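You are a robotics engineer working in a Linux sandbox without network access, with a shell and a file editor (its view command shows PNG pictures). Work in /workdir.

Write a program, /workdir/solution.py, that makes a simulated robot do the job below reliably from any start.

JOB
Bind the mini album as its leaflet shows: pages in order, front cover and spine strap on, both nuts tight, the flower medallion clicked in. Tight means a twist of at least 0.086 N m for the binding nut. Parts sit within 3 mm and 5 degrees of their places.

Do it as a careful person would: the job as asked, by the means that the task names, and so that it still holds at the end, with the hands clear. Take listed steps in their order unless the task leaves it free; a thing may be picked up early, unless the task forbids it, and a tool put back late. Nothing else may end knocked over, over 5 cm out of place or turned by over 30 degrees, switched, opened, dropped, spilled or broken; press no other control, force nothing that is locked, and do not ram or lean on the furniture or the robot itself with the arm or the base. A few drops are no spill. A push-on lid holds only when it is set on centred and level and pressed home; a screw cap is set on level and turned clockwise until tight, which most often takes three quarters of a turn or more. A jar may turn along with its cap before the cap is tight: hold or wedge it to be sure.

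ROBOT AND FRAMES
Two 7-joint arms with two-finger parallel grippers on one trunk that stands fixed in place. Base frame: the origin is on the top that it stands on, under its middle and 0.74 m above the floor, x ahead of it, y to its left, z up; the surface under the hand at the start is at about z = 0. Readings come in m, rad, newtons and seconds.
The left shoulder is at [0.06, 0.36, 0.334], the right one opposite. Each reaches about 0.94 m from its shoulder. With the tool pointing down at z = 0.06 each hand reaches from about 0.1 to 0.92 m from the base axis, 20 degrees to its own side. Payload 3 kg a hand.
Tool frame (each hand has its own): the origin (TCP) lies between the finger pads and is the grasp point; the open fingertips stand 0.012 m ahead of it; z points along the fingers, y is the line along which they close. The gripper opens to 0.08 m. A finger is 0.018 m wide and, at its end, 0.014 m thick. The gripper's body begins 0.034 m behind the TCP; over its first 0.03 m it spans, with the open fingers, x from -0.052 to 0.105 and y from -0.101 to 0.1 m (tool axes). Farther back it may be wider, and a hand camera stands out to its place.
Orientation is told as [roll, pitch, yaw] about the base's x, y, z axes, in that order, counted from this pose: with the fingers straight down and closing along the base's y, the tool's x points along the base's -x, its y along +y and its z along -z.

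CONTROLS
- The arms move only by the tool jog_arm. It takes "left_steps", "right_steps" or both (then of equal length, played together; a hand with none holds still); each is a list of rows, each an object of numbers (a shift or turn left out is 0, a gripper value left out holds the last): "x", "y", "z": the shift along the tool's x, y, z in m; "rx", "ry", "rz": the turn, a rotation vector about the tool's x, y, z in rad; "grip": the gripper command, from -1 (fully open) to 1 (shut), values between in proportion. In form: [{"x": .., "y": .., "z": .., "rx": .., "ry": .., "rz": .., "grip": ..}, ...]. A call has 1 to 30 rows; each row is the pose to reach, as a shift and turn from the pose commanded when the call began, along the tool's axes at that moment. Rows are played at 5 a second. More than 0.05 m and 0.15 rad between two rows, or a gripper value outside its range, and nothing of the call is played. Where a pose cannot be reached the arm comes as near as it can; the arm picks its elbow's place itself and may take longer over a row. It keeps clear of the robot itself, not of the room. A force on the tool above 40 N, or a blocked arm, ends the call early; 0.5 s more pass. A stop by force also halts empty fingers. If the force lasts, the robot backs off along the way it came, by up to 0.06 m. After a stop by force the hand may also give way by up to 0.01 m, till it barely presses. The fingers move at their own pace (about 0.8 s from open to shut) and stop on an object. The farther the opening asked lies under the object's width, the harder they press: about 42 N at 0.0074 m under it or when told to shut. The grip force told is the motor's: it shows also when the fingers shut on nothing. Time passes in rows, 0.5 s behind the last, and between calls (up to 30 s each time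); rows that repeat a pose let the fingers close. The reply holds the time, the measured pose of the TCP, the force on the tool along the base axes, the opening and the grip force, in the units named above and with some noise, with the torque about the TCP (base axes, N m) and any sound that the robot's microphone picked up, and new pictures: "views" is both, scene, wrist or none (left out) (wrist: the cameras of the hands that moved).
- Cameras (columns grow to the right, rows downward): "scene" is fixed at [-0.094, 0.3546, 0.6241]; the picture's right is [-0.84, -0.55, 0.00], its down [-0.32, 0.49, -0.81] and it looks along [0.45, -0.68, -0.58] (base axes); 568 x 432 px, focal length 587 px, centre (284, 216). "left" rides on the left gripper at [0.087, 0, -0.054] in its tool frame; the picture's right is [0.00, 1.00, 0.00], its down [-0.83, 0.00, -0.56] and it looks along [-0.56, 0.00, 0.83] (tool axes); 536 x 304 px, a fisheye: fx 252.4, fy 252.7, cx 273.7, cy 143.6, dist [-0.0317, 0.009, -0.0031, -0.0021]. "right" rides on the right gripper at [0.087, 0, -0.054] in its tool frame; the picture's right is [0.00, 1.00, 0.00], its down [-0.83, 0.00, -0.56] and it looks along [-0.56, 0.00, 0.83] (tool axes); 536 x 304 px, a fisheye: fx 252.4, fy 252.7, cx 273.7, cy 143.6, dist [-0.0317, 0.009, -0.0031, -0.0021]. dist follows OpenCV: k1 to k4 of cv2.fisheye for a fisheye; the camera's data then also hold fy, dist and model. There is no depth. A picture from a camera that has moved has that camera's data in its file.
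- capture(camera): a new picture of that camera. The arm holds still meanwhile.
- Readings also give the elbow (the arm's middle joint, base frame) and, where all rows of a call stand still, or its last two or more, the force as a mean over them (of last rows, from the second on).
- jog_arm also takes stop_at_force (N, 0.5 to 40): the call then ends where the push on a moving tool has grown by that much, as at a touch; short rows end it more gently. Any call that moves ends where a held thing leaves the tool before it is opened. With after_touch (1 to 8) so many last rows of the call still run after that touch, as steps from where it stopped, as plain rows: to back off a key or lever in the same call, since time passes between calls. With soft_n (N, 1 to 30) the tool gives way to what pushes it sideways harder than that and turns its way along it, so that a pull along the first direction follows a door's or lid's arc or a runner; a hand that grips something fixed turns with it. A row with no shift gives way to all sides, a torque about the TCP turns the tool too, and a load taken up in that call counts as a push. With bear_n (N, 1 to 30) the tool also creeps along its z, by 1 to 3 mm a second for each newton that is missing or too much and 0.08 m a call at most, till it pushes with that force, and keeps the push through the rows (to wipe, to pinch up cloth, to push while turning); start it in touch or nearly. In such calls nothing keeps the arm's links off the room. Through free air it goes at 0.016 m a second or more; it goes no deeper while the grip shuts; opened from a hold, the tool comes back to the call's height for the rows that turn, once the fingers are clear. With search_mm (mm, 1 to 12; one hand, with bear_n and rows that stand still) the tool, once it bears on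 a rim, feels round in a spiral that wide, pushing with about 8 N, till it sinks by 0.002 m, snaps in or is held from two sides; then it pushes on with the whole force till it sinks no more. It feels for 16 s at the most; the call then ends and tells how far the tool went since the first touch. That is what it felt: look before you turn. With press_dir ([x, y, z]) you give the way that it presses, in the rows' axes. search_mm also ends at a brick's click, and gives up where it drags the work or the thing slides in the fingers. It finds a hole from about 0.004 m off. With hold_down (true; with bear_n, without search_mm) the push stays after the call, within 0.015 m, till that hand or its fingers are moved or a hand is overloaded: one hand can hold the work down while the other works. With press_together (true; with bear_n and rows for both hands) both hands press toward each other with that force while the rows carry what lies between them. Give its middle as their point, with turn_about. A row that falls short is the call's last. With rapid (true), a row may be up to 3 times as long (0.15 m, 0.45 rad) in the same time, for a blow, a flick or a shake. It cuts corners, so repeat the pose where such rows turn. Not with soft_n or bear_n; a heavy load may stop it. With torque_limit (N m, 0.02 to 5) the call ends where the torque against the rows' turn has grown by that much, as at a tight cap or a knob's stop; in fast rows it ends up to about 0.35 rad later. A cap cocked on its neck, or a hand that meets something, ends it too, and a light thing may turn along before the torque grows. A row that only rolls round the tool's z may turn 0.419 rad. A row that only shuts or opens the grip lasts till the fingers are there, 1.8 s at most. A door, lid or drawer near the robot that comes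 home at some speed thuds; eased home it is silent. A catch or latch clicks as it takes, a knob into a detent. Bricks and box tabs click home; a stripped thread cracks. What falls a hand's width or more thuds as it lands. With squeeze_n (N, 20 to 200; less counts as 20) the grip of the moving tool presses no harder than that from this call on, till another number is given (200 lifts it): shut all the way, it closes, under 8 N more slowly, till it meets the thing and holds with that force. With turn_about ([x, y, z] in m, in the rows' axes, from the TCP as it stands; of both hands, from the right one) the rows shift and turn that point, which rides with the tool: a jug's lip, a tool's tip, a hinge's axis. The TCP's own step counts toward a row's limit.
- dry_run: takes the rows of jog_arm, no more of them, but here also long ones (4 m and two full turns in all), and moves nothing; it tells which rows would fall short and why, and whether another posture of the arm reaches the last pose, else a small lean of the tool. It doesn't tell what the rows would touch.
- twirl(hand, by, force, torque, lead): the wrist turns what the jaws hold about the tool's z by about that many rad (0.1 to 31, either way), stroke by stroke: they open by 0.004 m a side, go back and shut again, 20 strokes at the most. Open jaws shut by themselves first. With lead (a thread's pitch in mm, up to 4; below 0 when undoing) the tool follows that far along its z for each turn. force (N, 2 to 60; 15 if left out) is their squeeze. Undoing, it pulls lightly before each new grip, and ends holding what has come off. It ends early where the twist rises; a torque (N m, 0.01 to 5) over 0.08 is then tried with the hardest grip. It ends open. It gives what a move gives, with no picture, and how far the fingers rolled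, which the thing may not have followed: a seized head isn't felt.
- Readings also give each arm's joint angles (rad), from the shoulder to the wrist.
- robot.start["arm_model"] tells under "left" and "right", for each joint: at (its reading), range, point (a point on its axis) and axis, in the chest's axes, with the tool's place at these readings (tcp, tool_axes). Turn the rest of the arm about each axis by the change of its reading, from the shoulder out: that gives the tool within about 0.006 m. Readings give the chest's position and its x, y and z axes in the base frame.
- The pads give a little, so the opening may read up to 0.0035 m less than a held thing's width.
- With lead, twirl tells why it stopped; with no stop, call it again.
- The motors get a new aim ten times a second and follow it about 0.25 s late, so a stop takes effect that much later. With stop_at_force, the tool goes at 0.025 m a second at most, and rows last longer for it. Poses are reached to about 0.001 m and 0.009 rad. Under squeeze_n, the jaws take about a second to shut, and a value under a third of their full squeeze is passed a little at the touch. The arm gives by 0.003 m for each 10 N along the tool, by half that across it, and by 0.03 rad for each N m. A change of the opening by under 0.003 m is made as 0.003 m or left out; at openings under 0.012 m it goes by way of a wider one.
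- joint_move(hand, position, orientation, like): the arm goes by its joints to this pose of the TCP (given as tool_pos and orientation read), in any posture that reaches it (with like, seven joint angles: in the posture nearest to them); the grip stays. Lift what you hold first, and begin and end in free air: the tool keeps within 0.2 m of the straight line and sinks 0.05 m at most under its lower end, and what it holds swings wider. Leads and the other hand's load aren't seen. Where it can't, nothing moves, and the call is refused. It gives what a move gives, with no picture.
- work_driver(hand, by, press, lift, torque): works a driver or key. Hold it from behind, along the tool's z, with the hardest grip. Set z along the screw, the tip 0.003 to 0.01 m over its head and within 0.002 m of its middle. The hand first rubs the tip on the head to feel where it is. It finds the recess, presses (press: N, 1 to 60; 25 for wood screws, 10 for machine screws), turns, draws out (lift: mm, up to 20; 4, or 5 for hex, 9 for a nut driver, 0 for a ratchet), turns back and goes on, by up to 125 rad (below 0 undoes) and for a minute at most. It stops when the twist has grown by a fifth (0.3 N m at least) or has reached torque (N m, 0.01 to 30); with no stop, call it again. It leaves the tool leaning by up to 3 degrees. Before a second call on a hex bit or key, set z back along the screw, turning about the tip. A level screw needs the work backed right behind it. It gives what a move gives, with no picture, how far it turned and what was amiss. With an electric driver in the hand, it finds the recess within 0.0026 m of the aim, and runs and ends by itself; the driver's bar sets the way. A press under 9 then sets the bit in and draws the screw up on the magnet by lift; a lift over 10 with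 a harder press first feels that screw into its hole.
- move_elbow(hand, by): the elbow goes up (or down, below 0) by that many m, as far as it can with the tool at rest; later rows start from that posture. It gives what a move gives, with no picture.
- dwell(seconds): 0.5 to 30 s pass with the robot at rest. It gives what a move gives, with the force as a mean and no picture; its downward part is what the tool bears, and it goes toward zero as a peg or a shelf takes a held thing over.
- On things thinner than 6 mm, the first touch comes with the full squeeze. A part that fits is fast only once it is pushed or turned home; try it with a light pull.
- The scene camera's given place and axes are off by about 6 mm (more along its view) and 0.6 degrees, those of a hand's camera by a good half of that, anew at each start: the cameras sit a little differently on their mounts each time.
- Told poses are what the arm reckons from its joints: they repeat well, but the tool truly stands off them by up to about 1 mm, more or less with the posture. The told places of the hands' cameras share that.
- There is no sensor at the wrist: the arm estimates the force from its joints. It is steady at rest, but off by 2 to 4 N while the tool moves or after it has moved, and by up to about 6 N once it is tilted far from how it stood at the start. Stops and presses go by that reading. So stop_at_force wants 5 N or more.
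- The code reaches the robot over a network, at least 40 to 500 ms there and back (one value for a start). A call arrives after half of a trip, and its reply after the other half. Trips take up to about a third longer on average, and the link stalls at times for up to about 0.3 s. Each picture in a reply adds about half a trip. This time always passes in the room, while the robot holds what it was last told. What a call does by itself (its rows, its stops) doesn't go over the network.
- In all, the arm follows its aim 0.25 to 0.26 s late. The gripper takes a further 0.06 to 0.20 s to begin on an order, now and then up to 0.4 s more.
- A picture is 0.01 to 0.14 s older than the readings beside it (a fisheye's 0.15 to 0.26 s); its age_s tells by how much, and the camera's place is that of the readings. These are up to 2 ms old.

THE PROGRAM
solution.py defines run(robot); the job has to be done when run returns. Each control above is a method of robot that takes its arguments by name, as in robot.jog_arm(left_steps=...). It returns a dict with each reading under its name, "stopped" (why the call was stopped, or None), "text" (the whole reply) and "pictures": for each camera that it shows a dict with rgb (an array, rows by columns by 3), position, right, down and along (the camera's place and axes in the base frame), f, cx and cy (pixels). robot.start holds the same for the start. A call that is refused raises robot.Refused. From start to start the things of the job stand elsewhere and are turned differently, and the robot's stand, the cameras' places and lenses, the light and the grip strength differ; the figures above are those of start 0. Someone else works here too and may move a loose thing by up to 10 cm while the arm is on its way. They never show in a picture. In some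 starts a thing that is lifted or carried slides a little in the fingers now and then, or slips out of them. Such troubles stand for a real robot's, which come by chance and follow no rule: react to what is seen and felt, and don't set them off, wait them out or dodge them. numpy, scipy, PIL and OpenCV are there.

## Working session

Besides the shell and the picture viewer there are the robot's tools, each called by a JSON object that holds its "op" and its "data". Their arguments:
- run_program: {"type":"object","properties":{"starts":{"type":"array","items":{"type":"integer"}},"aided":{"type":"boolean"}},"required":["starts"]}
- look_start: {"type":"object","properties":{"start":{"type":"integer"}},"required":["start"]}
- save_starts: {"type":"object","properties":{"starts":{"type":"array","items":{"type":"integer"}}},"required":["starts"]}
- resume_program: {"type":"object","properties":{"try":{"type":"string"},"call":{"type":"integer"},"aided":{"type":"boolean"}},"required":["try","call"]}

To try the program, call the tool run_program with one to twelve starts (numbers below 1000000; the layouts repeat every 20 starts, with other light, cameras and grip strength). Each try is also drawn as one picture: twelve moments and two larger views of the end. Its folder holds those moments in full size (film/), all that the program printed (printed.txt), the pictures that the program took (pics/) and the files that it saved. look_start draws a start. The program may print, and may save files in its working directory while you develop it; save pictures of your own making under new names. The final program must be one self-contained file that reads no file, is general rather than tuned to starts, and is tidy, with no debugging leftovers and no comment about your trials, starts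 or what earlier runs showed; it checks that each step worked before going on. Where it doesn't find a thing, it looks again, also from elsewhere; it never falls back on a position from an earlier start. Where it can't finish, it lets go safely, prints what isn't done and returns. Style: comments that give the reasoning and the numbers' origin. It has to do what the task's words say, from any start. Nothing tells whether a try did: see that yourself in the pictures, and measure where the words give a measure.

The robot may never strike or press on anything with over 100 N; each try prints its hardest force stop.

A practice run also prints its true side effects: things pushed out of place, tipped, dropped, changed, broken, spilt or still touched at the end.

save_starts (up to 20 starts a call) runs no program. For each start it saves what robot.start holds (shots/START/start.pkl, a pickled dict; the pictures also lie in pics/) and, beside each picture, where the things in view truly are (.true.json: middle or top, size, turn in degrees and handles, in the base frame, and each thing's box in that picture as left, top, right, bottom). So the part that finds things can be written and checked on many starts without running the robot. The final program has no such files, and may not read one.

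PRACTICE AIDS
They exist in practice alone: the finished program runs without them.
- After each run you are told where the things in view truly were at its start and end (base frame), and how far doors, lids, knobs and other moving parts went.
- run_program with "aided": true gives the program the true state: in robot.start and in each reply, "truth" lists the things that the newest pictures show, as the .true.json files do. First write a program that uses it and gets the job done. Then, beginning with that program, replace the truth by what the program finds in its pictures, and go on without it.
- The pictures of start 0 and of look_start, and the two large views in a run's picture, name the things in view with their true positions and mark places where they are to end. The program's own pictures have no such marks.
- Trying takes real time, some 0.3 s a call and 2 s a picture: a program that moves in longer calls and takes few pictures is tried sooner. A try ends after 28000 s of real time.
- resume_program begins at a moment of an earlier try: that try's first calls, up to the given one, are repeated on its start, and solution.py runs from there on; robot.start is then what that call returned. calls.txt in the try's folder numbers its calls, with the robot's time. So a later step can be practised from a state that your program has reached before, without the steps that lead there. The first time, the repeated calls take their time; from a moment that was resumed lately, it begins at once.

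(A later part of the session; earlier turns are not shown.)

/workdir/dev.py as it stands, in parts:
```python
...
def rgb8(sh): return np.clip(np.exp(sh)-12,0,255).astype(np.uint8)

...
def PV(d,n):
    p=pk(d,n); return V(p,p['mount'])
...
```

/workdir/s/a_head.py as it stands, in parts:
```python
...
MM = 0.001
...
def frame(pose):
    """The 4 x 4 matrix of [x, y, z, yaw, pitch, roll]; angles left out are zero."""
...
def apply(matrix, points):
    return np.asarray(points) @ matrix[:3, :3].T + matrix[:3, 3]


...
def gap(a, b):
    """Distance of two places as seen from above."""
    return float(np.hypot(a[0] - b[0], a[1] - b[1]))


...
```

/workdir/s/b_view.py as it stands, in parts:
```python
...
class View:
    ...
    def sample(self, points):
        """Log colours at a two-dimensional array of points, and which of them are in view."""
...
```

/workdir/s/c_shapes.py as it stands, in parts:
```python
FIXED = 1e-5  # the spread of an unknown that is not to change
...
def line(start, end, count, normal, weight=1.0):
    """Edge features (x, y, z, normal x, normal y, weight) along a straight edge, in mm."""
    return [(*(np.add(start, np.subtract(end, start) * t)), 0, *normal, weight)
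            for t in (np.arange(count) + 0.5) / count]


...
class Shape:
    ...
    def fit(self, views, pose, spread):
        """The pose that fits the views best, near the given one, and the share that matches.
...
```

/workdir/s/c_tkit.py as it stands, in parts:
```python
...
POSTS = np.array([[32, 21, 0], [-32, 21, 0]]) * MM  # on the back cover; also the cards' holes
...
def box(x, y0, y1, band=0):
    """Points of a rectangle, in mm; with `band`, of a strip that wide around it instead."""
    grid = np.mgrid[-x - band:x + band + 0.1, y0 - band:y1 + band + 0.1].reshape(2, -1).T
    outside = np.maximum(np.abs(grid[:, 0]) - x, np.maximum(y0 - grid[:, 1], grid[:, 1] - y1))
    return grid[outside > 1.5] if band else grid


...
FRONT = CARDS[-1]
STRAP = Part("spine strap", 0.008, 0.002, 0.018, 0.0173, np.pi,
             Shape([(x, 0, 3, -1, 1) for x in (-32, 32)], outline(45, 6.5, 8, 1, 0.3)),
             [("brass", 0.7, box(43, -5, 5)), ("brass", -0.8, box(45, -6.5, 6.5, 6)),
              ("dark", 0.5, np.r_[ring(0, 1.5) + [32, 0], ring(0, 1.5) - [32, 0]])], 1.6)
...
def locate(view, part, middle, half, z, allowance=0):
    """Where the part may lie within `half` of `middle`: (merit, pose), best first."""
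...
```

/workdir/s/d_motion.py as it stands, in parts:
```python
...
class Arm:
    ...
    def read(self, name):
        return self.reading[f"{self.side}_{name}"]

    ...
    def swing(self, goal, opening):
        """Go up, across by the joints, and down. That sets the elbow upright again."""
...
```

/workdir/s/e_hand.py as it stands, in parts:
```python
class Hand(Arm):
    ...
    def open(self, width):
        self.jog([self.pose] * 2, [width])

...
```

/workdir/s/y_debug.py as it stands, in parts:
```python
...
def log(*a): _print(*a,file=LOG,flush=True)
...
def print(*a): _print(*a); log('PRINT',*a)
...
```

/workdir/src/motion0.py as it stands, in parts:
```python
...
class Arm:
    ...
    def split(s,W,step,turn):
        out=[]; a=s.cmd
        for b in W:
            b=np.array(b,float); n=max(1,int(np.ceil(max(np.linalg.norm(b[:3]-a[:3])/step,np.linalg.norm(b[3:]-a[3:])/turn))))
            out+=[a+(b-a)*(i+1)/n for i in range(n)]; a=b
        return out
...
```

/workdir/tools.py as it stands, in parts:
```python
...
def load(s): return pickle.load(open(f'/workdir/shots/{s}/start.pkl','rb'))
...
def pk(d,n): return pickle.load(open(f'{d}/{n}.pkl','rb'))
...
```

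View /tmp/m.png

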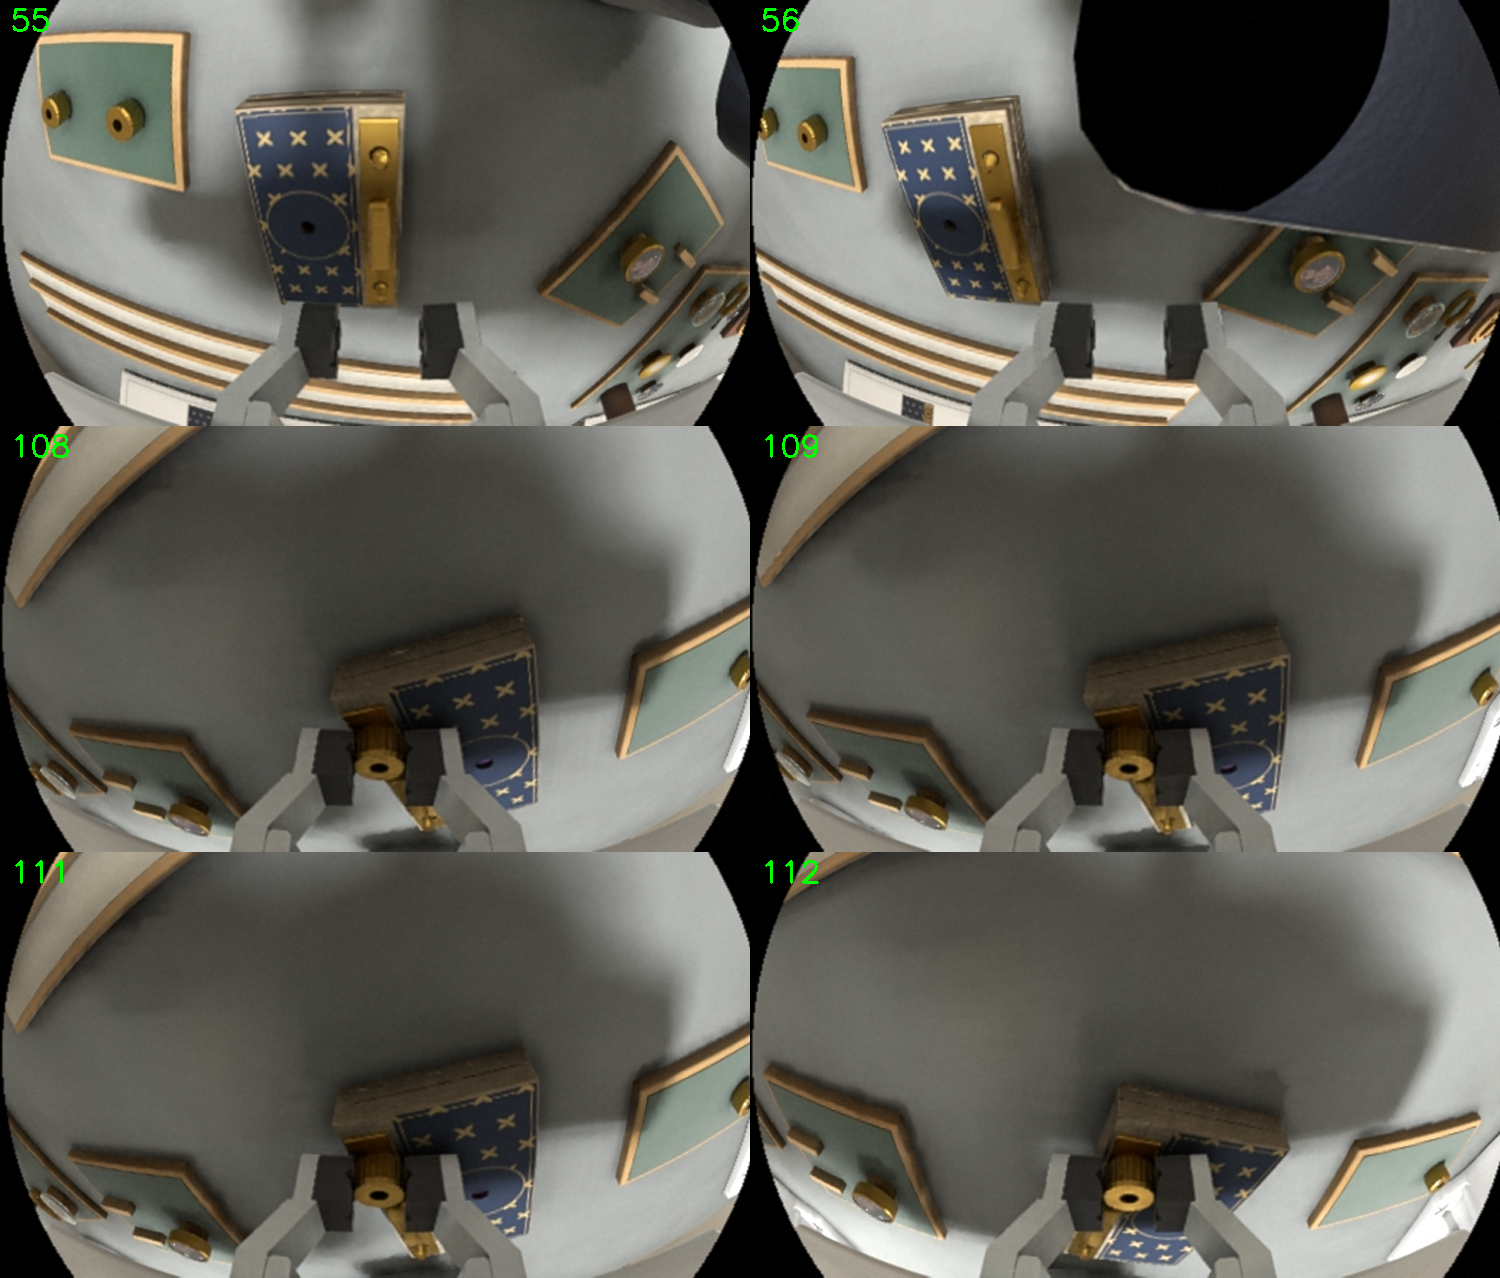

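```bash
cd /workdir && cat s/c_shapes.py s/c_tkit.py
```

```text
FIXED = 1e-5  # the spread of an unknown that is not to change


def solve(residuals, spread):
    """Robust least squares. Residuals come in standard deviations; `spread` is how far each
    unknown is expected to be from zero."""
    spread = np.asarray(spread, float)
    x = np.zeros(len(spread))
    for turn in range(8):
        miss = residuals(x)
        slopes = np.array([residuals(x + d) - miss for d in np.eye(len(x)) * 1e-6]).T / 1e-6
        tolerance = max(2.0, np.median(np.abs(miss)) * 0.7 ** turn * 3)
        weights = 1 / (1 + (miss / tolerance) ** 2)
        normal = slopes.T @ (weights[:, None] * slopes) + np.diag(spread ** -2)
        x -= np.linalg.solve(normal, slopes.T @ (weights * miss) + x / spread ** 2)
    return x


def line(start, end, count, normal, weight=1.0):
    """Edge features (x, y, z, normal x, normal y, weight) along a straight edge, in mm."""
    return [(*(np.add(start, np.subtract(end, start) * t)), 0, *normal, weight)
            for t in (np.arange(count) + 0.5) / count]


def circle(x, y, radius, count, weight=1.0, z=0):
    angles = np.arange(count) * 2 * np.pi / count
    return [(x + radius * c, y + radius * s, z, c, s, weight) for c, s in zip(np.cos(angles), np.sin(angles))]


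def outline(x, y, along, across, weight):
    return (line((-x, y), (x, y), along, (0, 1), weight) + line((-x, -y), (x, -y), along, (0, -1), weight)
            + line((x, -y), (x, y), across, (1, 0), weight) + line((-x, -y), (-x, y), across, (-1, 0), weight))


class Shape:
    """What a part shows on its top face: spots (motifs, holes) and edges, in mm from its middle.

    A spot is (x, y, radius, +1 if lighter than its ground or -1 if darker, weight).
    """

    def __init__(self, spots, edges):
        self.spots = np.array(spots, float).reshape(-1, 5) * [MM, MM, MM, 1, 1]
        self.edges = np.array(edges, float).reshape(-1, 6) * [MM, MM, MM, 1, 1, 1]

    def find_spots(self, view, pose):
        """Where the spots' centres appear, in the part's frame, and which were found."""
        steps = np.linspace(-1.8, 1.8, 25)
        patch = np.dstack([*np.meshgrid(steps, steps), np.zeros((25, 25))]).reshape(-1, 3)
        reach = np.linalg.norm(patch, axis=1)
        centres = np.c_[self.spots[:, :2], np.zeros(len(self.spots))]
        for _ in range(2):
            points = centres[:, None] + patch * self.spots[:, 2, None, None]
            shades, seen = view.sample(apply(pose, points))
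            grey = np.exp(shades).mean(2)
            ring = (reach > 1.35) & (reach < 1.8)
            # The ground is a slope, as the hand's own soft shadow often crosses the part.
            terms = np.c_[patch[:, :2], np.ones(len(patch))]
            ground = np.linalg.lstsq(terms[ring], np.log(grey[:, ring]).T, rcond=None)[0].T @ terms.T
            signal = (grey / np.exp(ground) - 1) * self.spots[:, 3, None]
            peak = np.percentile(signal[:, reach < 1.2], 92, axis=1)
            mass = np.clip(signal - 0.3 * peak[:, None], 0, None) * (reach < 1.4)
            centres = (mass[..., None] * points).sum(1) / (mass.sum(1)[:, None] + 1e-12)
        found = seen.all(1) & (peak > 0.02) & (peak > 1.5 * np.median(np.abs(signal[:, ring]), axis=1))
        return centres, found

    def find_edges(self, view, pose, reach):
        """Where the edges appear, within `reach` along their normals, and which were found."""
        normals = np.c_[self.edges[:, 3:5], np.zeros(len(self.edges))]
        tangents = np.cross([0, 0, 1], normals)
        steps = np.linspace(-1, 1, 41) * (reach + MM)
        points = self.edges[:, None, :3] + normals[:, None] * steps[:, None]
        strips = [view.sample(apply(pose, points + tangents[:, None] * t * MM)) for t in (-0.7, 0, 0.7)]
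        colours = np.mean([np.exp(shades) for shades, _ in strips], axis=0)
        slope = np.linalg.norm(np.gradient(colours, axis=1), axis=2) / colours.mean((1, 2))[:, None]
        slope = cv2.GaussianBlur(slope, (0, 1), 0.25 * MM / (steps[1] - steps[0]))
        crest = (slope > np.roll(slope, 1, 1)) & (slope >= np.roll(slope, -1, 1))
        crest[:, [0, -1]] = False
        merit = slope * crest * np.exp(-(steps / reach) ** 2)
        rows, best = np.arange(len(slope)), merit.argmax(1).clip(1, 39)
        before, top, after = (slope[rows, best + k] for k in (-1, 0, 1))
        shift = steps[best] + (steps[1] - steps[0]) * (after - before) / (4 * top - 2 * before - 2 * after + 1e-12)
        found = strips[1][1].all(1) & crest[rows, best] & (top / (steps[1] - steps[0]) * MM > 0.06)
        return self.edges[:, :3] + normals * shift[:, None], found

    def matches(self, view, pose, reach=1.5 * MM):
        """Each feature found as: model point, its pixel, and the weighted pixel direction in
        which it counts. Also the share of all features that lie where the pose puts them."""
        points, pixels, ways, good = [], [], [], []
        if len(self.spots):
            seen_at, found = self.find_spots(view, pose)
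            model = np.c_[self.spots[:, :2], np.zeros(len(found))]
            for way in np.eye(2):
                points.append(model[found])
                pixels.append(view.project(apply(pose, seen_at[found])))
                ways.append(way * self.spots[found, 4:])
            good.append(found & (self.slack(view, pose, model, seen_at) < 1))
        seen_at, found = self.find_edges(view, pose, reach)
        model, along = self.edges[:, :3], np.c_[-self.edges[:, 4], self.edges[:, 3], 0 * found] * MM
        tangent = view.project(apply(pose, model + along)) - view.project(apply(pose, model))
        across = tangent[:, ::-1] * [1, -1] / np.linalg.norm(tangent, axis=1)[:, None]
        points.append(model[found])
        pixels.append(view.project(apply(pose, seen_at[found])))
        ways.append((across * self.edges[:, 5:])[found])
        good.append(found & (self.slack(view, pose, model, seen_at) < 1))
        return np.vstack(points), np.vstack(pixels), np.vstack(ways), np.concatenate(good).mean()

    @staticmethod
    def slack(view, pose, model, seen_at):
        """Misfit in units of what counts as a match: 0.6 mm or 0.8 pixels, whichever is more."""
        pixels = np.linalg.norm(view.project(apply(pose, model)) - view.project(apply(pose, seen_at)), axis=1)
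        return np.minimum(pixels / 0.8, np.linalg.norm(model - seen_at, axis=1) / (0.6 * MM))

    def fit(self, views, pose, spread):
        """The pose that fits the views best, near the given one, and the share that matches.

        `spread` tells how far off the given pose may be: in the part's x, y, z, yaw, pitch, roll.
        """
        change = np.zeros(6)
        for reach in (3 * MM, 1.5 * MM, MM):
            found = [self.matches(view, pose @ frame(change), reach) for view in views]
            if sum(len(f[0]) for f in found) < 6:
                return pose, 0.0
            change = solve(lambda x: misfit(views, found, pose @ frame(x)), spread)
        pose = pose @ frame(change)
        return pose, min(self.matches(view, pose, MM)[3] for view in views)

    def best_fit(self, views, guesses, spread):
        """The best of the fits from several guesses, as a fit only finds what is within 3 mm."""
        best = guesses[0], 0.0
        for guess in guesses:
            pose, share = self.fit(views, guess, spread)
            if share > best[1] + 0.1:  # the likelier guesses come first
                best = pose, share
            if best[1] > 0.85:
                break
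        return best

    def triangulate(self, sightings, spread):
        """The one pose that explains several sightings (view, pose), and its share."""
        views, found = zip(*((view, self.matches(view, pose)) for view, pose in sightings))
        pose = sightings[0][1]
        return self.fit(views, pose @ frame(solve(lambda x: misfit(views, found, pose @ frame(x)), spread)), spread)


class GlassFace(Shape):
    """A disc of glass in a brass rim: on each ray from its middle, the edge is where the picture
    first turns yellow. That holds even when the disc leans."""

    def find_edges(self, view, pose, reach):
        normals = np.c_[self.edges[:, 3:5], np.zeros(len(self.edges))]
        steps = np.linspace(-9, 7, 49) * MM
        shades, seen = view.sample(apply(pose, self.edges[:, None, :3] + normals[:, None] * steps[:, None]))
        yellow = cv2.GaussianBlur(shades[..., 1] - shades[..., 2], (0, 1), 1.0)
        yellow -= np.median(yellow[:, :8])
        peak = np.minimum(yellow.max(1), 0.5)
        yellow -= 0.5 * peak[:, None]
        rows, first = np.arange(len(yellow)), (yellow > 0).argmax(1)
        before, after = yellow[rows, first - 1], yellow[rows, first]
        shift = steps[first] - (steps[1] - steps[0]) * after / (after - before + 1e-9)
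        return self.edges[:, :3] + normals * shift[:, None], seen.all(1) & (peak > 0.2) & (first > 0)


def misfit(views, found, pose):
    """Residuals of matched features; a good one is placed to about 0.25 pixels."""
    return np.concatenate([((view.project(apply(pose, points)) - pixels) * ways).sum(1) / 0.25
                           for view, (points, pixels, ways, _) in zip(views, found)])


# ----------------------------------------------------------------------------------------- kit
# Sizes and colours were measured on the kit. A card's frame has x along its length and y toward
# its spine; every part's origin lies in the middle of its top face.

POSTS = np.array([[32, 21, 0], [-32, 21, 0]]) * MM  # on the back cover; also the cards' holes
POST_TIP = 0.024
SOCKET = np.array([0, -8, 0]) * MM  # the medallion's hole in the front cover
# Log ratios of red to green and of green to blue, with the grey top as neutral.
TINTS = {"red": (0.76, -0.06), "green": (-0.32, 0.28), "yellow": (0.24, 0.76),
         "purple": (0.32, -0.47), "navy": (-0.11, -0.22)}


def box(x, y0, y1, band=0):
    """Points of a rectangle, in mm; with `band`, of a strip that wide around it instead."""
    grid = np.mgrid[-x - band:x + band + 0.1, y0 - band:y1 + band + 0.1].reshape(2, -1).T
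    outside = np.maximum(np.abs(grid[:, 0]) - x, np.maximum(y0 - grid[:, 1], grid[:, 1] - y1))
    return grid[outside > 1.5] if band else grid


def ring(inner, outer):
    grid = np.mgrid[-outer:outer + 0.1:0.5, -outer:outer + 0.1:0.5].reshape(2, -1).T
    return grid[(np.hypot(*grid.T) >= inner) & (np.hypot(*grid.T) <= outer)]


@dataclass(eq=False)
class Part:
    name: str
    width: float  # between the fingers
    thickness: float
    rest: float  # height of its top where the kit presents it
    seat: float  # and in the finished album
    period: float  # the turn after which it looks the same; 0 if it is round
    shape: Shape  # for measuring it
    template: list  # for finding it: (cue, weight, points in mm)
    least: float  # merit (template score plus share of matched features) that tells it from other things

    @property
    def opening(self):
        """Of the fingers as they go round it: 7 mm to spare on each side."""
        return self.width + 0.014


def card(name, colour, motif, phase, thickness, seat):
    """A page or cover, printed with a staggered 12.5 mm lattice of light (+1) or dark motifs."""
    grid = np.array([(12.5 * row, 6.25 * (row % 2) + 12.5 * column)
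                     for row in range(-3, 4) for column in range(-3, 3)]) + phase
    grid = grid[(grid[:, 1] > -23) & (grid[:, 1] < (8 if colour else 19))]
    if colour == "navy":  # no motifs in the medallion's ring
        grid = grid[np.hypot(grid[:, 0], grid[:, 1] + 8) > 21]
    spots = [(x, y, 3.2, motif, 1) for x, y in grid]
    # Edges and holes have depth, which shifts them in a slanted view; they count little.
    edges = outline(50, 29, 5, 3, 0.03)
    template = [("dots", 0.5 * motif, grid), ("dots", -0.5 * motif, np.r_[grid + [6, 0], grid - [6, 0]])]
    if colour:  # the colour ends at the plain spine; the card waits on rails 0.016 high
        spots += [(x, 21, 2.8, -1, 0.03) for x in (-32, 32)]
        edges += line((-50, 12.5), (50, 12.5), 4, (0, 1), 0.03)
        template += [(colour, 0.7, box(48, -27, 10)), (colour, -0.7, box(50, -29, 12.5, 8))]
    else:
        template += [("pale", 0.6, box(46, -25, 25, 3.5)), ("pale", -0.6, box(50, -29, 29, 6))]
    rest = 0.016 + thickness if colour else seat
    return Part(name, 0.058, thickness, rest, seat, 2 * np.pi, Shape(spots, edges), template, 1.55)


BACK = card("back cover", None, -1, (0.4, 4.0), 0.0027, 0.0027)
CARDS = [  # in the order of the leaflet's steps 2 to 6
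    card("red page", "red", 1, (0.55, -0.3), 0.0024, 0.0051),
    card("green page", "green", 1, (-0.9, -0.3), 0.0024, 0.0075),
    card("yellow page", "yellow", -1, (-0.9, -0.3), 0.0024, 0.0099),
    card("purple page", "purple", 1, (0.55, -0.3), 0.0024, 0.0123),
    card("front cover", "navy", 1, (-0.9, -0.3), 0.003, 0.0153)]
FRONT = CARDS[-1]
STRAP = Part("spine strap", 0.008, 0.002, 0.018, 0.0173, np.pi,
             Shape([(x, 0, 3, -1, 1) for x in (-32, 32)], outline(45, 6.5, 8, 1, 0.3)),
             [("brass", 0.7, box(43, -5, 5)), ("brass", -0.8, box(45, -6.5, 6.5, 6)),
              ("dark", 0.5, np.r_[ring(0, 1.5) + [32, 0], ring(0, 1.5) - [32, 0]])], 1.6)
NUT = Part("binding nut", 0.016, 0.012, 0.020, 0.0293, 0,
           Shape([(0, 0, 2.6, -1, 1)], circle(0, 0, 7.7, 12, 0.2, z=-1)),  # its top is chamfered
           [("brass", 0.7, ring(3.5, 7)), ("brass", -0.8, ring(11, 14)), ("dark", 0.5, ring(0, 1.5))], 1.7)
MEDALLION = Part("flower medallion", 0.026, 0.0106, 0.0236, 0.0236, 0,  # its top is the rim's
                 GlassFace([], circle(0, 0, 10.8, 32)),
                 [("gilt", 0.8, ring(11, 14)), ("gilt", -0.8, ring(0, 7)), ("gilt", -0.2, ring(17, 20)),
                  ("face", 0.6, ring(0, 7)), ("face", -0.4, ring(11.5, 14))], 1.3)

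# What shows clearly of a part between the fingers, where that is not all of its top.
IN_HAND = {NUT: Shape([(0, 0, 2.6, -1, 1)], circle(0, 0, 2.6, 8, 0.1)),
           STRAP: Shape([], line((-45, -6), (-45, 6), 6, (1, 0)) + circle(-32, 0, 3, 8, 0.5)
                        + line((-44, 6.5), (-22, 6.5), 2, (0, 1)) + line((-44, -6.5), (-22, -6.5), 2, (0, 1)))}


def cues(view, middle, half, z, cell):
    """Maps of what tells parts apart, seen from above on the plane at height z."""
    xs, ys = (np.arange(m - h, m + h, cell) for m, h in zip(middle, half))
    points = np.dstack([*np.meshgrid(xs, ys, indexing="ij"), np.full((len(xs), len(ys)), z)])
    shades, seen = view.sample(points)

    def blur(image, size):
        return cv2.GaussianBlur(image, (0, 0), size * MM / cell)

    def ramp(value, span):
        return np.clip(value / span, 0, 1)

    light, tint = shades.mean(2), -np.diff(shades, axis=2)
    red, yellow = tint[..., 0], tint[..., 1]
    smooth, dots = blur(tint, 2), blur(light, 1.5) - blur(light, 4.5)
    maps = {name: np.exp(-((smooth - colour) ** 2).sum(2) / (0.45 * np.hypot(*colour)) ** 2)
            for name, colour in TINTS.items()}
    maps["dots"] = np.clip(dots / (2.5 * blur(np.abs(dots), 10) + 0.01), -1, 1)
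    maps["pale"] = ramp(light - blur(light, 25) + yellow, 0.25)
    # Brass is yellow, or white where it mirrors a lamp.
    glare = ramp(light - blur(light, 12) - 0.1, 0.15) * ramp(0.2 - np.abs(red), 0.1)
    maps["brass"] = np.maximum(ramp(yellow - 0.22, 0.25) * (red > -0.05), glare)
    maps["gilt"] = ramp(yellow - 0.1, 0.4)
    maps["dark"] = np.clip((blur(light, 3.5) - blur(light, 1)) / 0.2, -1, 1)
    maps["face"] = ramp(red - np.abs(yellow - 0.05) + 0.1, 0.15)  # pink flowers on grey
    return points, {name: (image * seen).astype(np.float32) for name, image in maps.items()}


def sweep(view, part, middle, half, z):
    """Level poses at which the part's template suits the picture: (score, pose), best first."""
    cell = 2 if part.width > 0.03 else 1  # mm
    points, maps = cues(view, middle, half, z, cell * MM)
    size = int(max(np.abs(spots).max() for _, _, spots in part.template) * 1.2 / cell) + 2
    peaks = []
    for yaw in np.arange(0, max(part.period, 0.01), 0.04 * cell):
        kernels = {cue: np.zeros((2 * size + 1, 2 * size + 1), np.float32) for cue, _, _ in part.template}
        for cue, weight, spots in part.template:
            cells = np.round(spots @ frame([0, 0, 0, yaw])[:2, :2].T / cell).astype(int) + size
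            np.add.at(kernels[cue], tuple(cells.T), weight / len(spots))
        score = sum(cv2.filter2D(maps[cue], -1, kernel, borderType=cv2.BORDER_CONSTANT)
                    for cue, kernel in kernels.items())
        tops = np.argwhere((score == cv2.dilate(score, np.ones((5, 5)))) & (score > part.least - 1))
        peaks += [(score[i, j], np.r_[points[i, j], yaw]) for i, j in tops]
    kept = []
    for score, pose in sorted(peaks, key=lambda peak: -peak[0])[:300]:
        if all(gap(pose, other) > 8 * MM or abs(wrap(pose[3] - other[3])) > 0.4 for _, other in kept):
            kept.append((score, pose))
    return [(score, frame(pose)) for score, pose in kept[:4] if score > kept[0][0] - 0.4]


def posts_stand(view, pose):
    """Whether the back cover's posts are on the side where this pose puts them."""
    def contrast(feet):
        shafts = apply(pose, feet[:, None] + np.outer(np.linspace(0.003, 0.019, 9), [0, 0, 1]))
        shades = view.sample(shafts)[0]
        return np.mean(shades[..., 0] - 2 * shades[..., 2])  # darker and yellower than the card
    return contrast(POSTS) > contrast(-POSTS)


def locate(view, part, middle, half, z, allowance=0):
    """Where the part may lie within `half` of `middle`: (merit, pose), best first."""
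    # Only a card is large enough to show its height in one picture, and the medallion its tilt.
    rise, tilt = (0.004, 0.05) if part.width > 0.03 else (FIXED, 0.3 if part is MEDALLION else FIXED)
    spread = [0.005, 0.005, rise, 0.1 if part.period else FIXED, tilt, tilt]
    found = []
    for score, guess in sweep(view, part, middle, half, z):
        pose, share = part.shape.fit([view], guess, spread)
        merit = score + share + allowance
        if share > 0.4 and merit > part.least and (part is not BACK or posts_stand(view, pose)):
            found.append((merit, pose))
    return sorted(found, key=lambda lead: -lead[0])
```

```bash
cd /workdir && cat > t28.py <<'EOF'
from dev import *
import pickle
data=[]
for d in sorted(glob.glob('/workdir/runs/03[5-8]_*')+glob.glob('/workdir/runs/040_*')):
    L=open(d+'/log.txt').read().split('\n')
    for i,l in enumerate(L):
        if l.startswith('see_swing') and L[i-1].startswith('  v'):
            n=L[i-1].split()[0]; p=pk(d,n)
            t=[x for x in p['truth'] or [] if x['name']=='album back cover']
            if not t: continue
            A=frame([*t[0]['centre'][:2],0,np.radians(t[0]['yaw']+90)])
            k=int(np.argmin([gap(apply(A,q),p['meas']) for q in POSTS]))
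            data.append((d.split('/')[-1],n,k,np.radians(t[0]['yaw']+90)))
print(len(data))
data=data[::2]+[x for x in data if x[0].startswith('040') and 105<int(x[1][1:])<120]
turns=np.arange(-0.9,0.9,0.01)
def scores(view,k,yaw):
    pivot=frame([*view.hand[:2,3],FRONT.seat,yaw]); F=np.array([pivot@frame([0,0,0,t]) for t in turns])
    def S(points):
        points=np.c_[points,np.zeros(len(points))]-POSTS[k]
        return view.sample(np.einsum('tij,pj->tpi',F[:,:3,:3],points)+F[:,None,:3,3])
    o={}
    sc=0;sb=0
    for sign,pts in ((1,box(50,-29,12.5)[::3]),(-1,box(50,-29,12.5,10)[::3])):
        sh,seen=S(pts*MM); b=sh[...,2]-sh[...,1]
        sc+=sign*(np.clip(b,0,.2)*seen).sum(1)
        sb+=sign*(np.clip(sh[...,2]-sh[...,0]-0.1,0,.2)*seen).sum(1)
    o['A']=sc;o['B']=sb
    g=FRONT.shape.spots[:,:2]
    sh,seen=S(g); y=sh[...,0]-sh[...,2]; l=sh.mean(2)
    around=[S(g+d) for d in np.array([(5,0),(-5,0),(0,5),(0,-5)])*MM]
    ya=np.max([s[...,0]-s[...,2] for s,_ in around],axis=0); la=np.max([s.mean(2) for s,_ in around],axis=0)
    o['D']=(np.clip(y-ya,0,.3)*seen).sum(1)
    o['E']=(np.clip(np.minimum(y-ya,l-la),0,.3)*seen).sum(1)
    return o
R=[]
for d,n,k,yaw in data:
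    R.append((d,n,k,scores(PV('/workdir/runs/'+d,n),k,yaw)))
pickle.dump(R,open('/tmp/swing.pkl','wb'))
for m in 'ABDE':
    e=np.array([turns[r[3][m].argmax()] for r in R]); print(m,'sd',np.std(e),'p95',np.percentile(abs(e),95),'max',abs(e).max(),'n>.1',(abs(e)>.1).sum(),len(e),[(R[i][0],R[i][1],round(e[i],2)) for i in np.where(abs(e)>.1)[0][:8]])
EOF
time python t28.py
```

```text
Traceback (most recent call last):
  File "/workdir/t28.py", line 5, in <module>
    L=open(d+'/log.txt').read().split('\n')
      ~~~~^^^^^^^^^^^^^^
FileNotFoundError: [Errno 2] No such file or directory: '/workdir/runs/036_start14/log.txt'

real	0m0.411s
user	0m0.488s
sys	0m0.063s
```

```bash
cd /workdir && sed -i "s#    L=open(d+'/log.txt').read().split('\\\\n')#    if not os.path.exists(d+'/log.txt'): continue\n&#" t28.py && time python t28.py
```

```text
897
A sd 0.06338469913941092 p95 0.09000000000000086 max 0.6099999999999998 n>.1 22 463 [('038_start12', 'v166', np.float64(-0.61)), ('038_start2', 'v077', np.float64(0.11)), ('038_start2', 'v082', np.float64(0.11)), ('038_start2', 'v087', np.float64(0.11)), ('038_start2', 'v092', np.float64(0.15)), ('038_start2', 'v097', np.float64(0.16)), ('038_start2', 'v102', np.float64(0.15)), ('038_start2', 'v106', np.float64(0.1))]
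B sd 0.029583215712539294 p95 0.05000000000000082 max 0.12000000000000088 n>.1 4 463 [('038_start2', 'v092', np.float64(0.11)), ('038_start2', 'v108', np.float64(0.11)), ('038_start2', 'v110', np.float64(0.12)), ('038_start2', 'v114', np.float64(0.11))]
D sd 0.03613394156200674 p95 0.04000000000000081 max 0.21999999999999942 n>.1 13 463 [('038_start12', 'v162', np.float64(-0.15)), ('038_start12', 'v164', np.float64(-0.17)), ('038_start12', 'v166', np.float64(-0.21)), ('038_start16', 'v129', np.float64(-0.18)), ('038_start16', 'v131', np.float64(-0.2)), ('038_start16', 'v133', np.float64(-0.21)), ('038_start16', 'v135', np.float64(-0.22)), ('038_start16', 'v137', np.float64(-0.21))]
E sd 0.03976563925940498 p95 0.04000000000000081 max 0.3400000000000011 n>.1 15 463 [('038_start12', 'v160', np.float64(-0.14)), ('038_start12', 'v162', np.float64(-0.14)), ('038_start12', 'v164', np.float64(-0.16)), ('038_start12', 'v166', np.float64(-0.2)), ('038_start16', 'v129', np.float64(0.28)), ('038_start16', 'v131', np.float64(-0.2)), ('038_start16', 'v133', np.float64(-0.21)), ('038_start16', 'v135', np.float64(-0.22))]
real	0m48.068s
user	0m44.690s
sys	0m5.411s
```

```bash
cd /workdir && python - <<'EOF'
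import pickle,numpy as np
R=pickle.load(open('/tmp/swing.pkl','rb')); turns=np.arange(-0.9,0.9,0.01)
for lam in (0,1,2,4,8,16):
    e=np.array([turns[(r[3]['B']+lam*r[3]['D']).argmax()] for r in R]); print(lam,'sd %.3f p95 %.2f max %.2f'%(np.std(e),np.percentile(abs(e),95),abs(e).max()),(abs(e)>.07).sum(),[(R[i][0][4:],R[i][1],float(round(e[i],2))) for i in np.where(abs(e)>.07)[0][:6]])
# margin: best wrong score relative to true
import collections
m=collections.defaultdict(list)
for d,n,k,o in R:
    s=o['B']; m[d,k].append((s[abs(turns)<.1].max(), s[abs(turns)>.2].max()))
for k,v in m.items(): v=np.array(v); print(k,len(v),np.round(np.median(v,0),1),'min ratio %.2f'%((v[:,0]-v[:,1])/v[:,0]).min())
EOF
```

```text
0 sd 0.030 p95 0.05 max 0.12 11 [('start18', 'v128', 0.08), ('start18', 'v152', 0.09), ('start18', 'v156', 0.09), ('start18', 'v160', 0.09), ('start15', 'v153', 0.08), ('start15', 'v167', 0.07)]
1 sd 0.024 p95 0.04 max 0.08 1 [('start18', 'v128', 0.08)]
2 sd 0.023 p95 0.04 max 0.07 0 []
4 sd 0.023 p95 0.04 max 0.07 0 []
8 sd 0.022 p95 0.04 max 0.07 0 []
16 sd 0.027 p95 0.04 max 0.17 9 [('start12', 'v164', -0.1), ('start12', 'v166', -0.12), ('start16', 'v131', -0.11), ('start16', 'v133', -0.09), ('start16', 'v135', -0.12), ('start16', 'v137', -0.17)]
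('035_start18', 0) 22 [140.7 106.1] min ratio 0.21
('035_start18', 1) 21 [29.4 22.2] min ratio 0.02
('038_start12', 0) 23 [118.3  93.1] min ratio 0.19
('038_start12', 1) 23 [91.9 63.2] min ratio 0.21
('038_start13', 0) 23 [107.5  85.1] min ratio 0.19
('038_start15', 0) 23 [141.1 104.5] min ratio 0.23
('038_start15', 1) 23 [136.7 112. ] min ratio 0.15
('038_start16', 0) 35 [147.7 113.3] min ratio 0.17
('038_start16', 1) 24 [44.4 29.6] min ratio 0.18
('038_start19', 0) 21 [103.9  79.2] min ratio 0.22
('038_start2', 0) 24 [130.8 114.4] min ratio 0.06
('038_start30', 0) 22 [111.9  89.9] min ratio 0.18
('038_start30', 1) 23 [127.  102.4] min ratio 0.17
('038_start4', 0) 26 [120.1  87.3] min ratio 0.23
('038_start4', 1) 24 [128.  97.] min ratio 0.23
('038_start6', 0) 22 [117.6  87.3] min ratio 0.24
('038_start6', 1) 23 [119.3  95.4] min ratio 0.18
('040_start19', 0) 37 [114.   91.2] min ratio 0.03
('040_start19', 1) 24 [139.3 109.9] min ratio 0.19
```

```bash
cd /workdir && cat > t29.py <<'EOF'
from dev import *
for d in sorted(glob.glob('/workdir/runs/03[5-8]_*')+glob.glob('/workdir/runs/040_*')):
    if not os.path.exists(d+'/log.txt'): continue
    L=open(d+'/log.txt').read().split('\n')
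    for i,l in enumerate(L):
        if l.startswith('sight spine') and L[i-1].startswith('  v'):
            n=L[i-1].split()[0]; p=pk(d,n)
            t=[x for x in p['truth'] or [] if x['name']=='album back cover']; s=[x for x in p['truth'] or [] if x['name']=='spine strap']
            if not t or not s or gap(t[0]['centre'],s[0]['centre'])>.04: continue
            A=frame([*t[0]['centre'][:2],0,np.radians(t[0]['yaw']+90)]); v=PV(d,n)
            out=[]
            for off in ((0,0),(0.002,0.001),(-0.002,-0.001),(0.010,0),(0,0.010),(0,-0.010)):
                lead=A@frame([off[0],0.021+off[1],STRAP.seat]); pose,share=STRAP.shape.fit([v],lead,[.005,.005,FIXED,.1,FIXED,FIXED])
                out.append('%.2f/%.1f'%(share,1000*gap(pose[:2,3],s[0]['centre'])))
            loc=locate(v,STRAP,s[0]['centre'][:2],(.15,.15),STRAP.seat,0.4)
            print(d[-12:],n,out,[('%.2f/%.1f'%(m,1000*gap(q[:2,3],s[0]['centre']))) for m,q in loc])
EOF
python t29.py
```

```text
/038_start12 v055 ['0.85/1.2', '0.90/1.0', '0.65/1.5', '0.75/13.4', '0.35/9.7', '0.35/10.5'] ['2.28/1.3', '1.85/13.4', '1.74/23.1', '1.70/8.8']
/038_start13 v065 ['0.85/0.7', '0.85/0.8', '0.60/1.1', '0.80/12.7', '0.75/10.8', '0.60/10.1'] ['2.28/0.9', '1.75/119.7', '1.74/105.7']
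/038_start15 v056 ['0.80/0.9', '0.80/0.9', '0.70/1.1', '0.75/10.1', '0.50/9.8', '0.90/9.7'] ['2.18/1.0', '1.88/1.4', '1.73/174.2']
/038_start16 v055 ['0.80/1.4', '0.75/1.4', '0.50/2.2', '0.55/6.5', '0.25/9.8', '0.50/9.5'] ['2.05/1.6']
/038_start19 v063 ['0.55/1.3', '0.85/1.3', '0.70/1.3', '0.90/10.6', '0.35/10.0', '0.65/9.8'] ['1.84/1.4', '1.68/22.0', '1.64/16.1']
s/038_start2 v055 ['0.95/0.7', '0.95/0.7', '0.95/0.4', '0.80/10.3', '0.55/9.2', '0.60/10.9'] ['2.42/0.4', '1.83/2.1']
/038_start30 v054 ['0.85/1.2', '0.80/1.3', '0.70/1.4', '0.65/12.1', '0.45/9.2', '0.30/10.6'] ['2.31/1.2', '1.99/1.3']
s/038_start4 v059 ['0.85/1.4', '0.85/1.5', '0.90/1.3', '0.75/12.9', '0.40/9.8', '0.65/8.9'] ['2.22/1.4', '1.85/13.9']
s/038_start6 v056 ['0.95/1.2', '0.95/1.2', '0.95/1.2', '0.65/9.2', '0.40/9.5', '0.35/10.6'] ['2.41/1.2', '1.84/15.3']
/040_start19 v055 ['0.20/1.6', '0.85/1.6', '0.20/1.6', '0.70/13.1', '0.35/10.1', '0.30/9.9'] ['1.82/13.1', '1.73/102.1', '1.68/97.8']
/040_start19 v056 ['0.85/1.6', '0.65/3.8', '0.85/1.6', '0.60/11.8', '0.50/11.2', '0.30/9.5'] ['2.21/1.6', '1.74/12.7', '1.67/20.5']
/040_start19 v058 ['0.70/1.1', '0.70/1.1', '0.60/1.5', '0.55/9.5', '0.30/10.5', '0.50/9.3'] ['2.16/1.1', '1.77/100.4', '1.66/17.2']
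```

```bash
cd /workdir && cat > t30.py <<'EOF'
from dev import *
import pickle
rows=[]
for d in sorted(glob.glob('/workdir/runs/038_*')):
    for n in range(8,12):
        p=pk(d,'v%03d'%n)
        if p['side']=='right': break
    v=PV(d,'v%03d'%n)
    xs,ys=np.arange(0.5,0.15,-0.002),np.arange(-0.3,-0.8,-0.002)
    P=np.dstack([*np.meshgrid(xs,ys,indexing='ij'),np.zeros((len(xs),len(ys)))])
    sh,seen=v.sample(P); im=(rgb8(sh)*seen[...,None])[...,::-1].copy(); im=cv2.resize(im,None,fx=1.6,fy=1.3)
    for y in (-.5,-.55,-.6,-.65,-.7):
        c=int((-.3-y)/.002*1.6); cv2.line(im,(c,0),(c,14),(0,0,255),1); cv2.putText(im,'%d'%round(-y*100),(c-8,26),0,.4,(0,0,255),1)
    cv2.putText(im,d.split('_')[-1],(3,14),0,.5,(0,255,0),1); rows.append(im)
cv2.imwrite('/tmp/m.png',np.vstack([np.hstack(rows[i:i+3]) for i in range(0,12,3)]))
EOF
python t30.py
```

```text
(no output)
```

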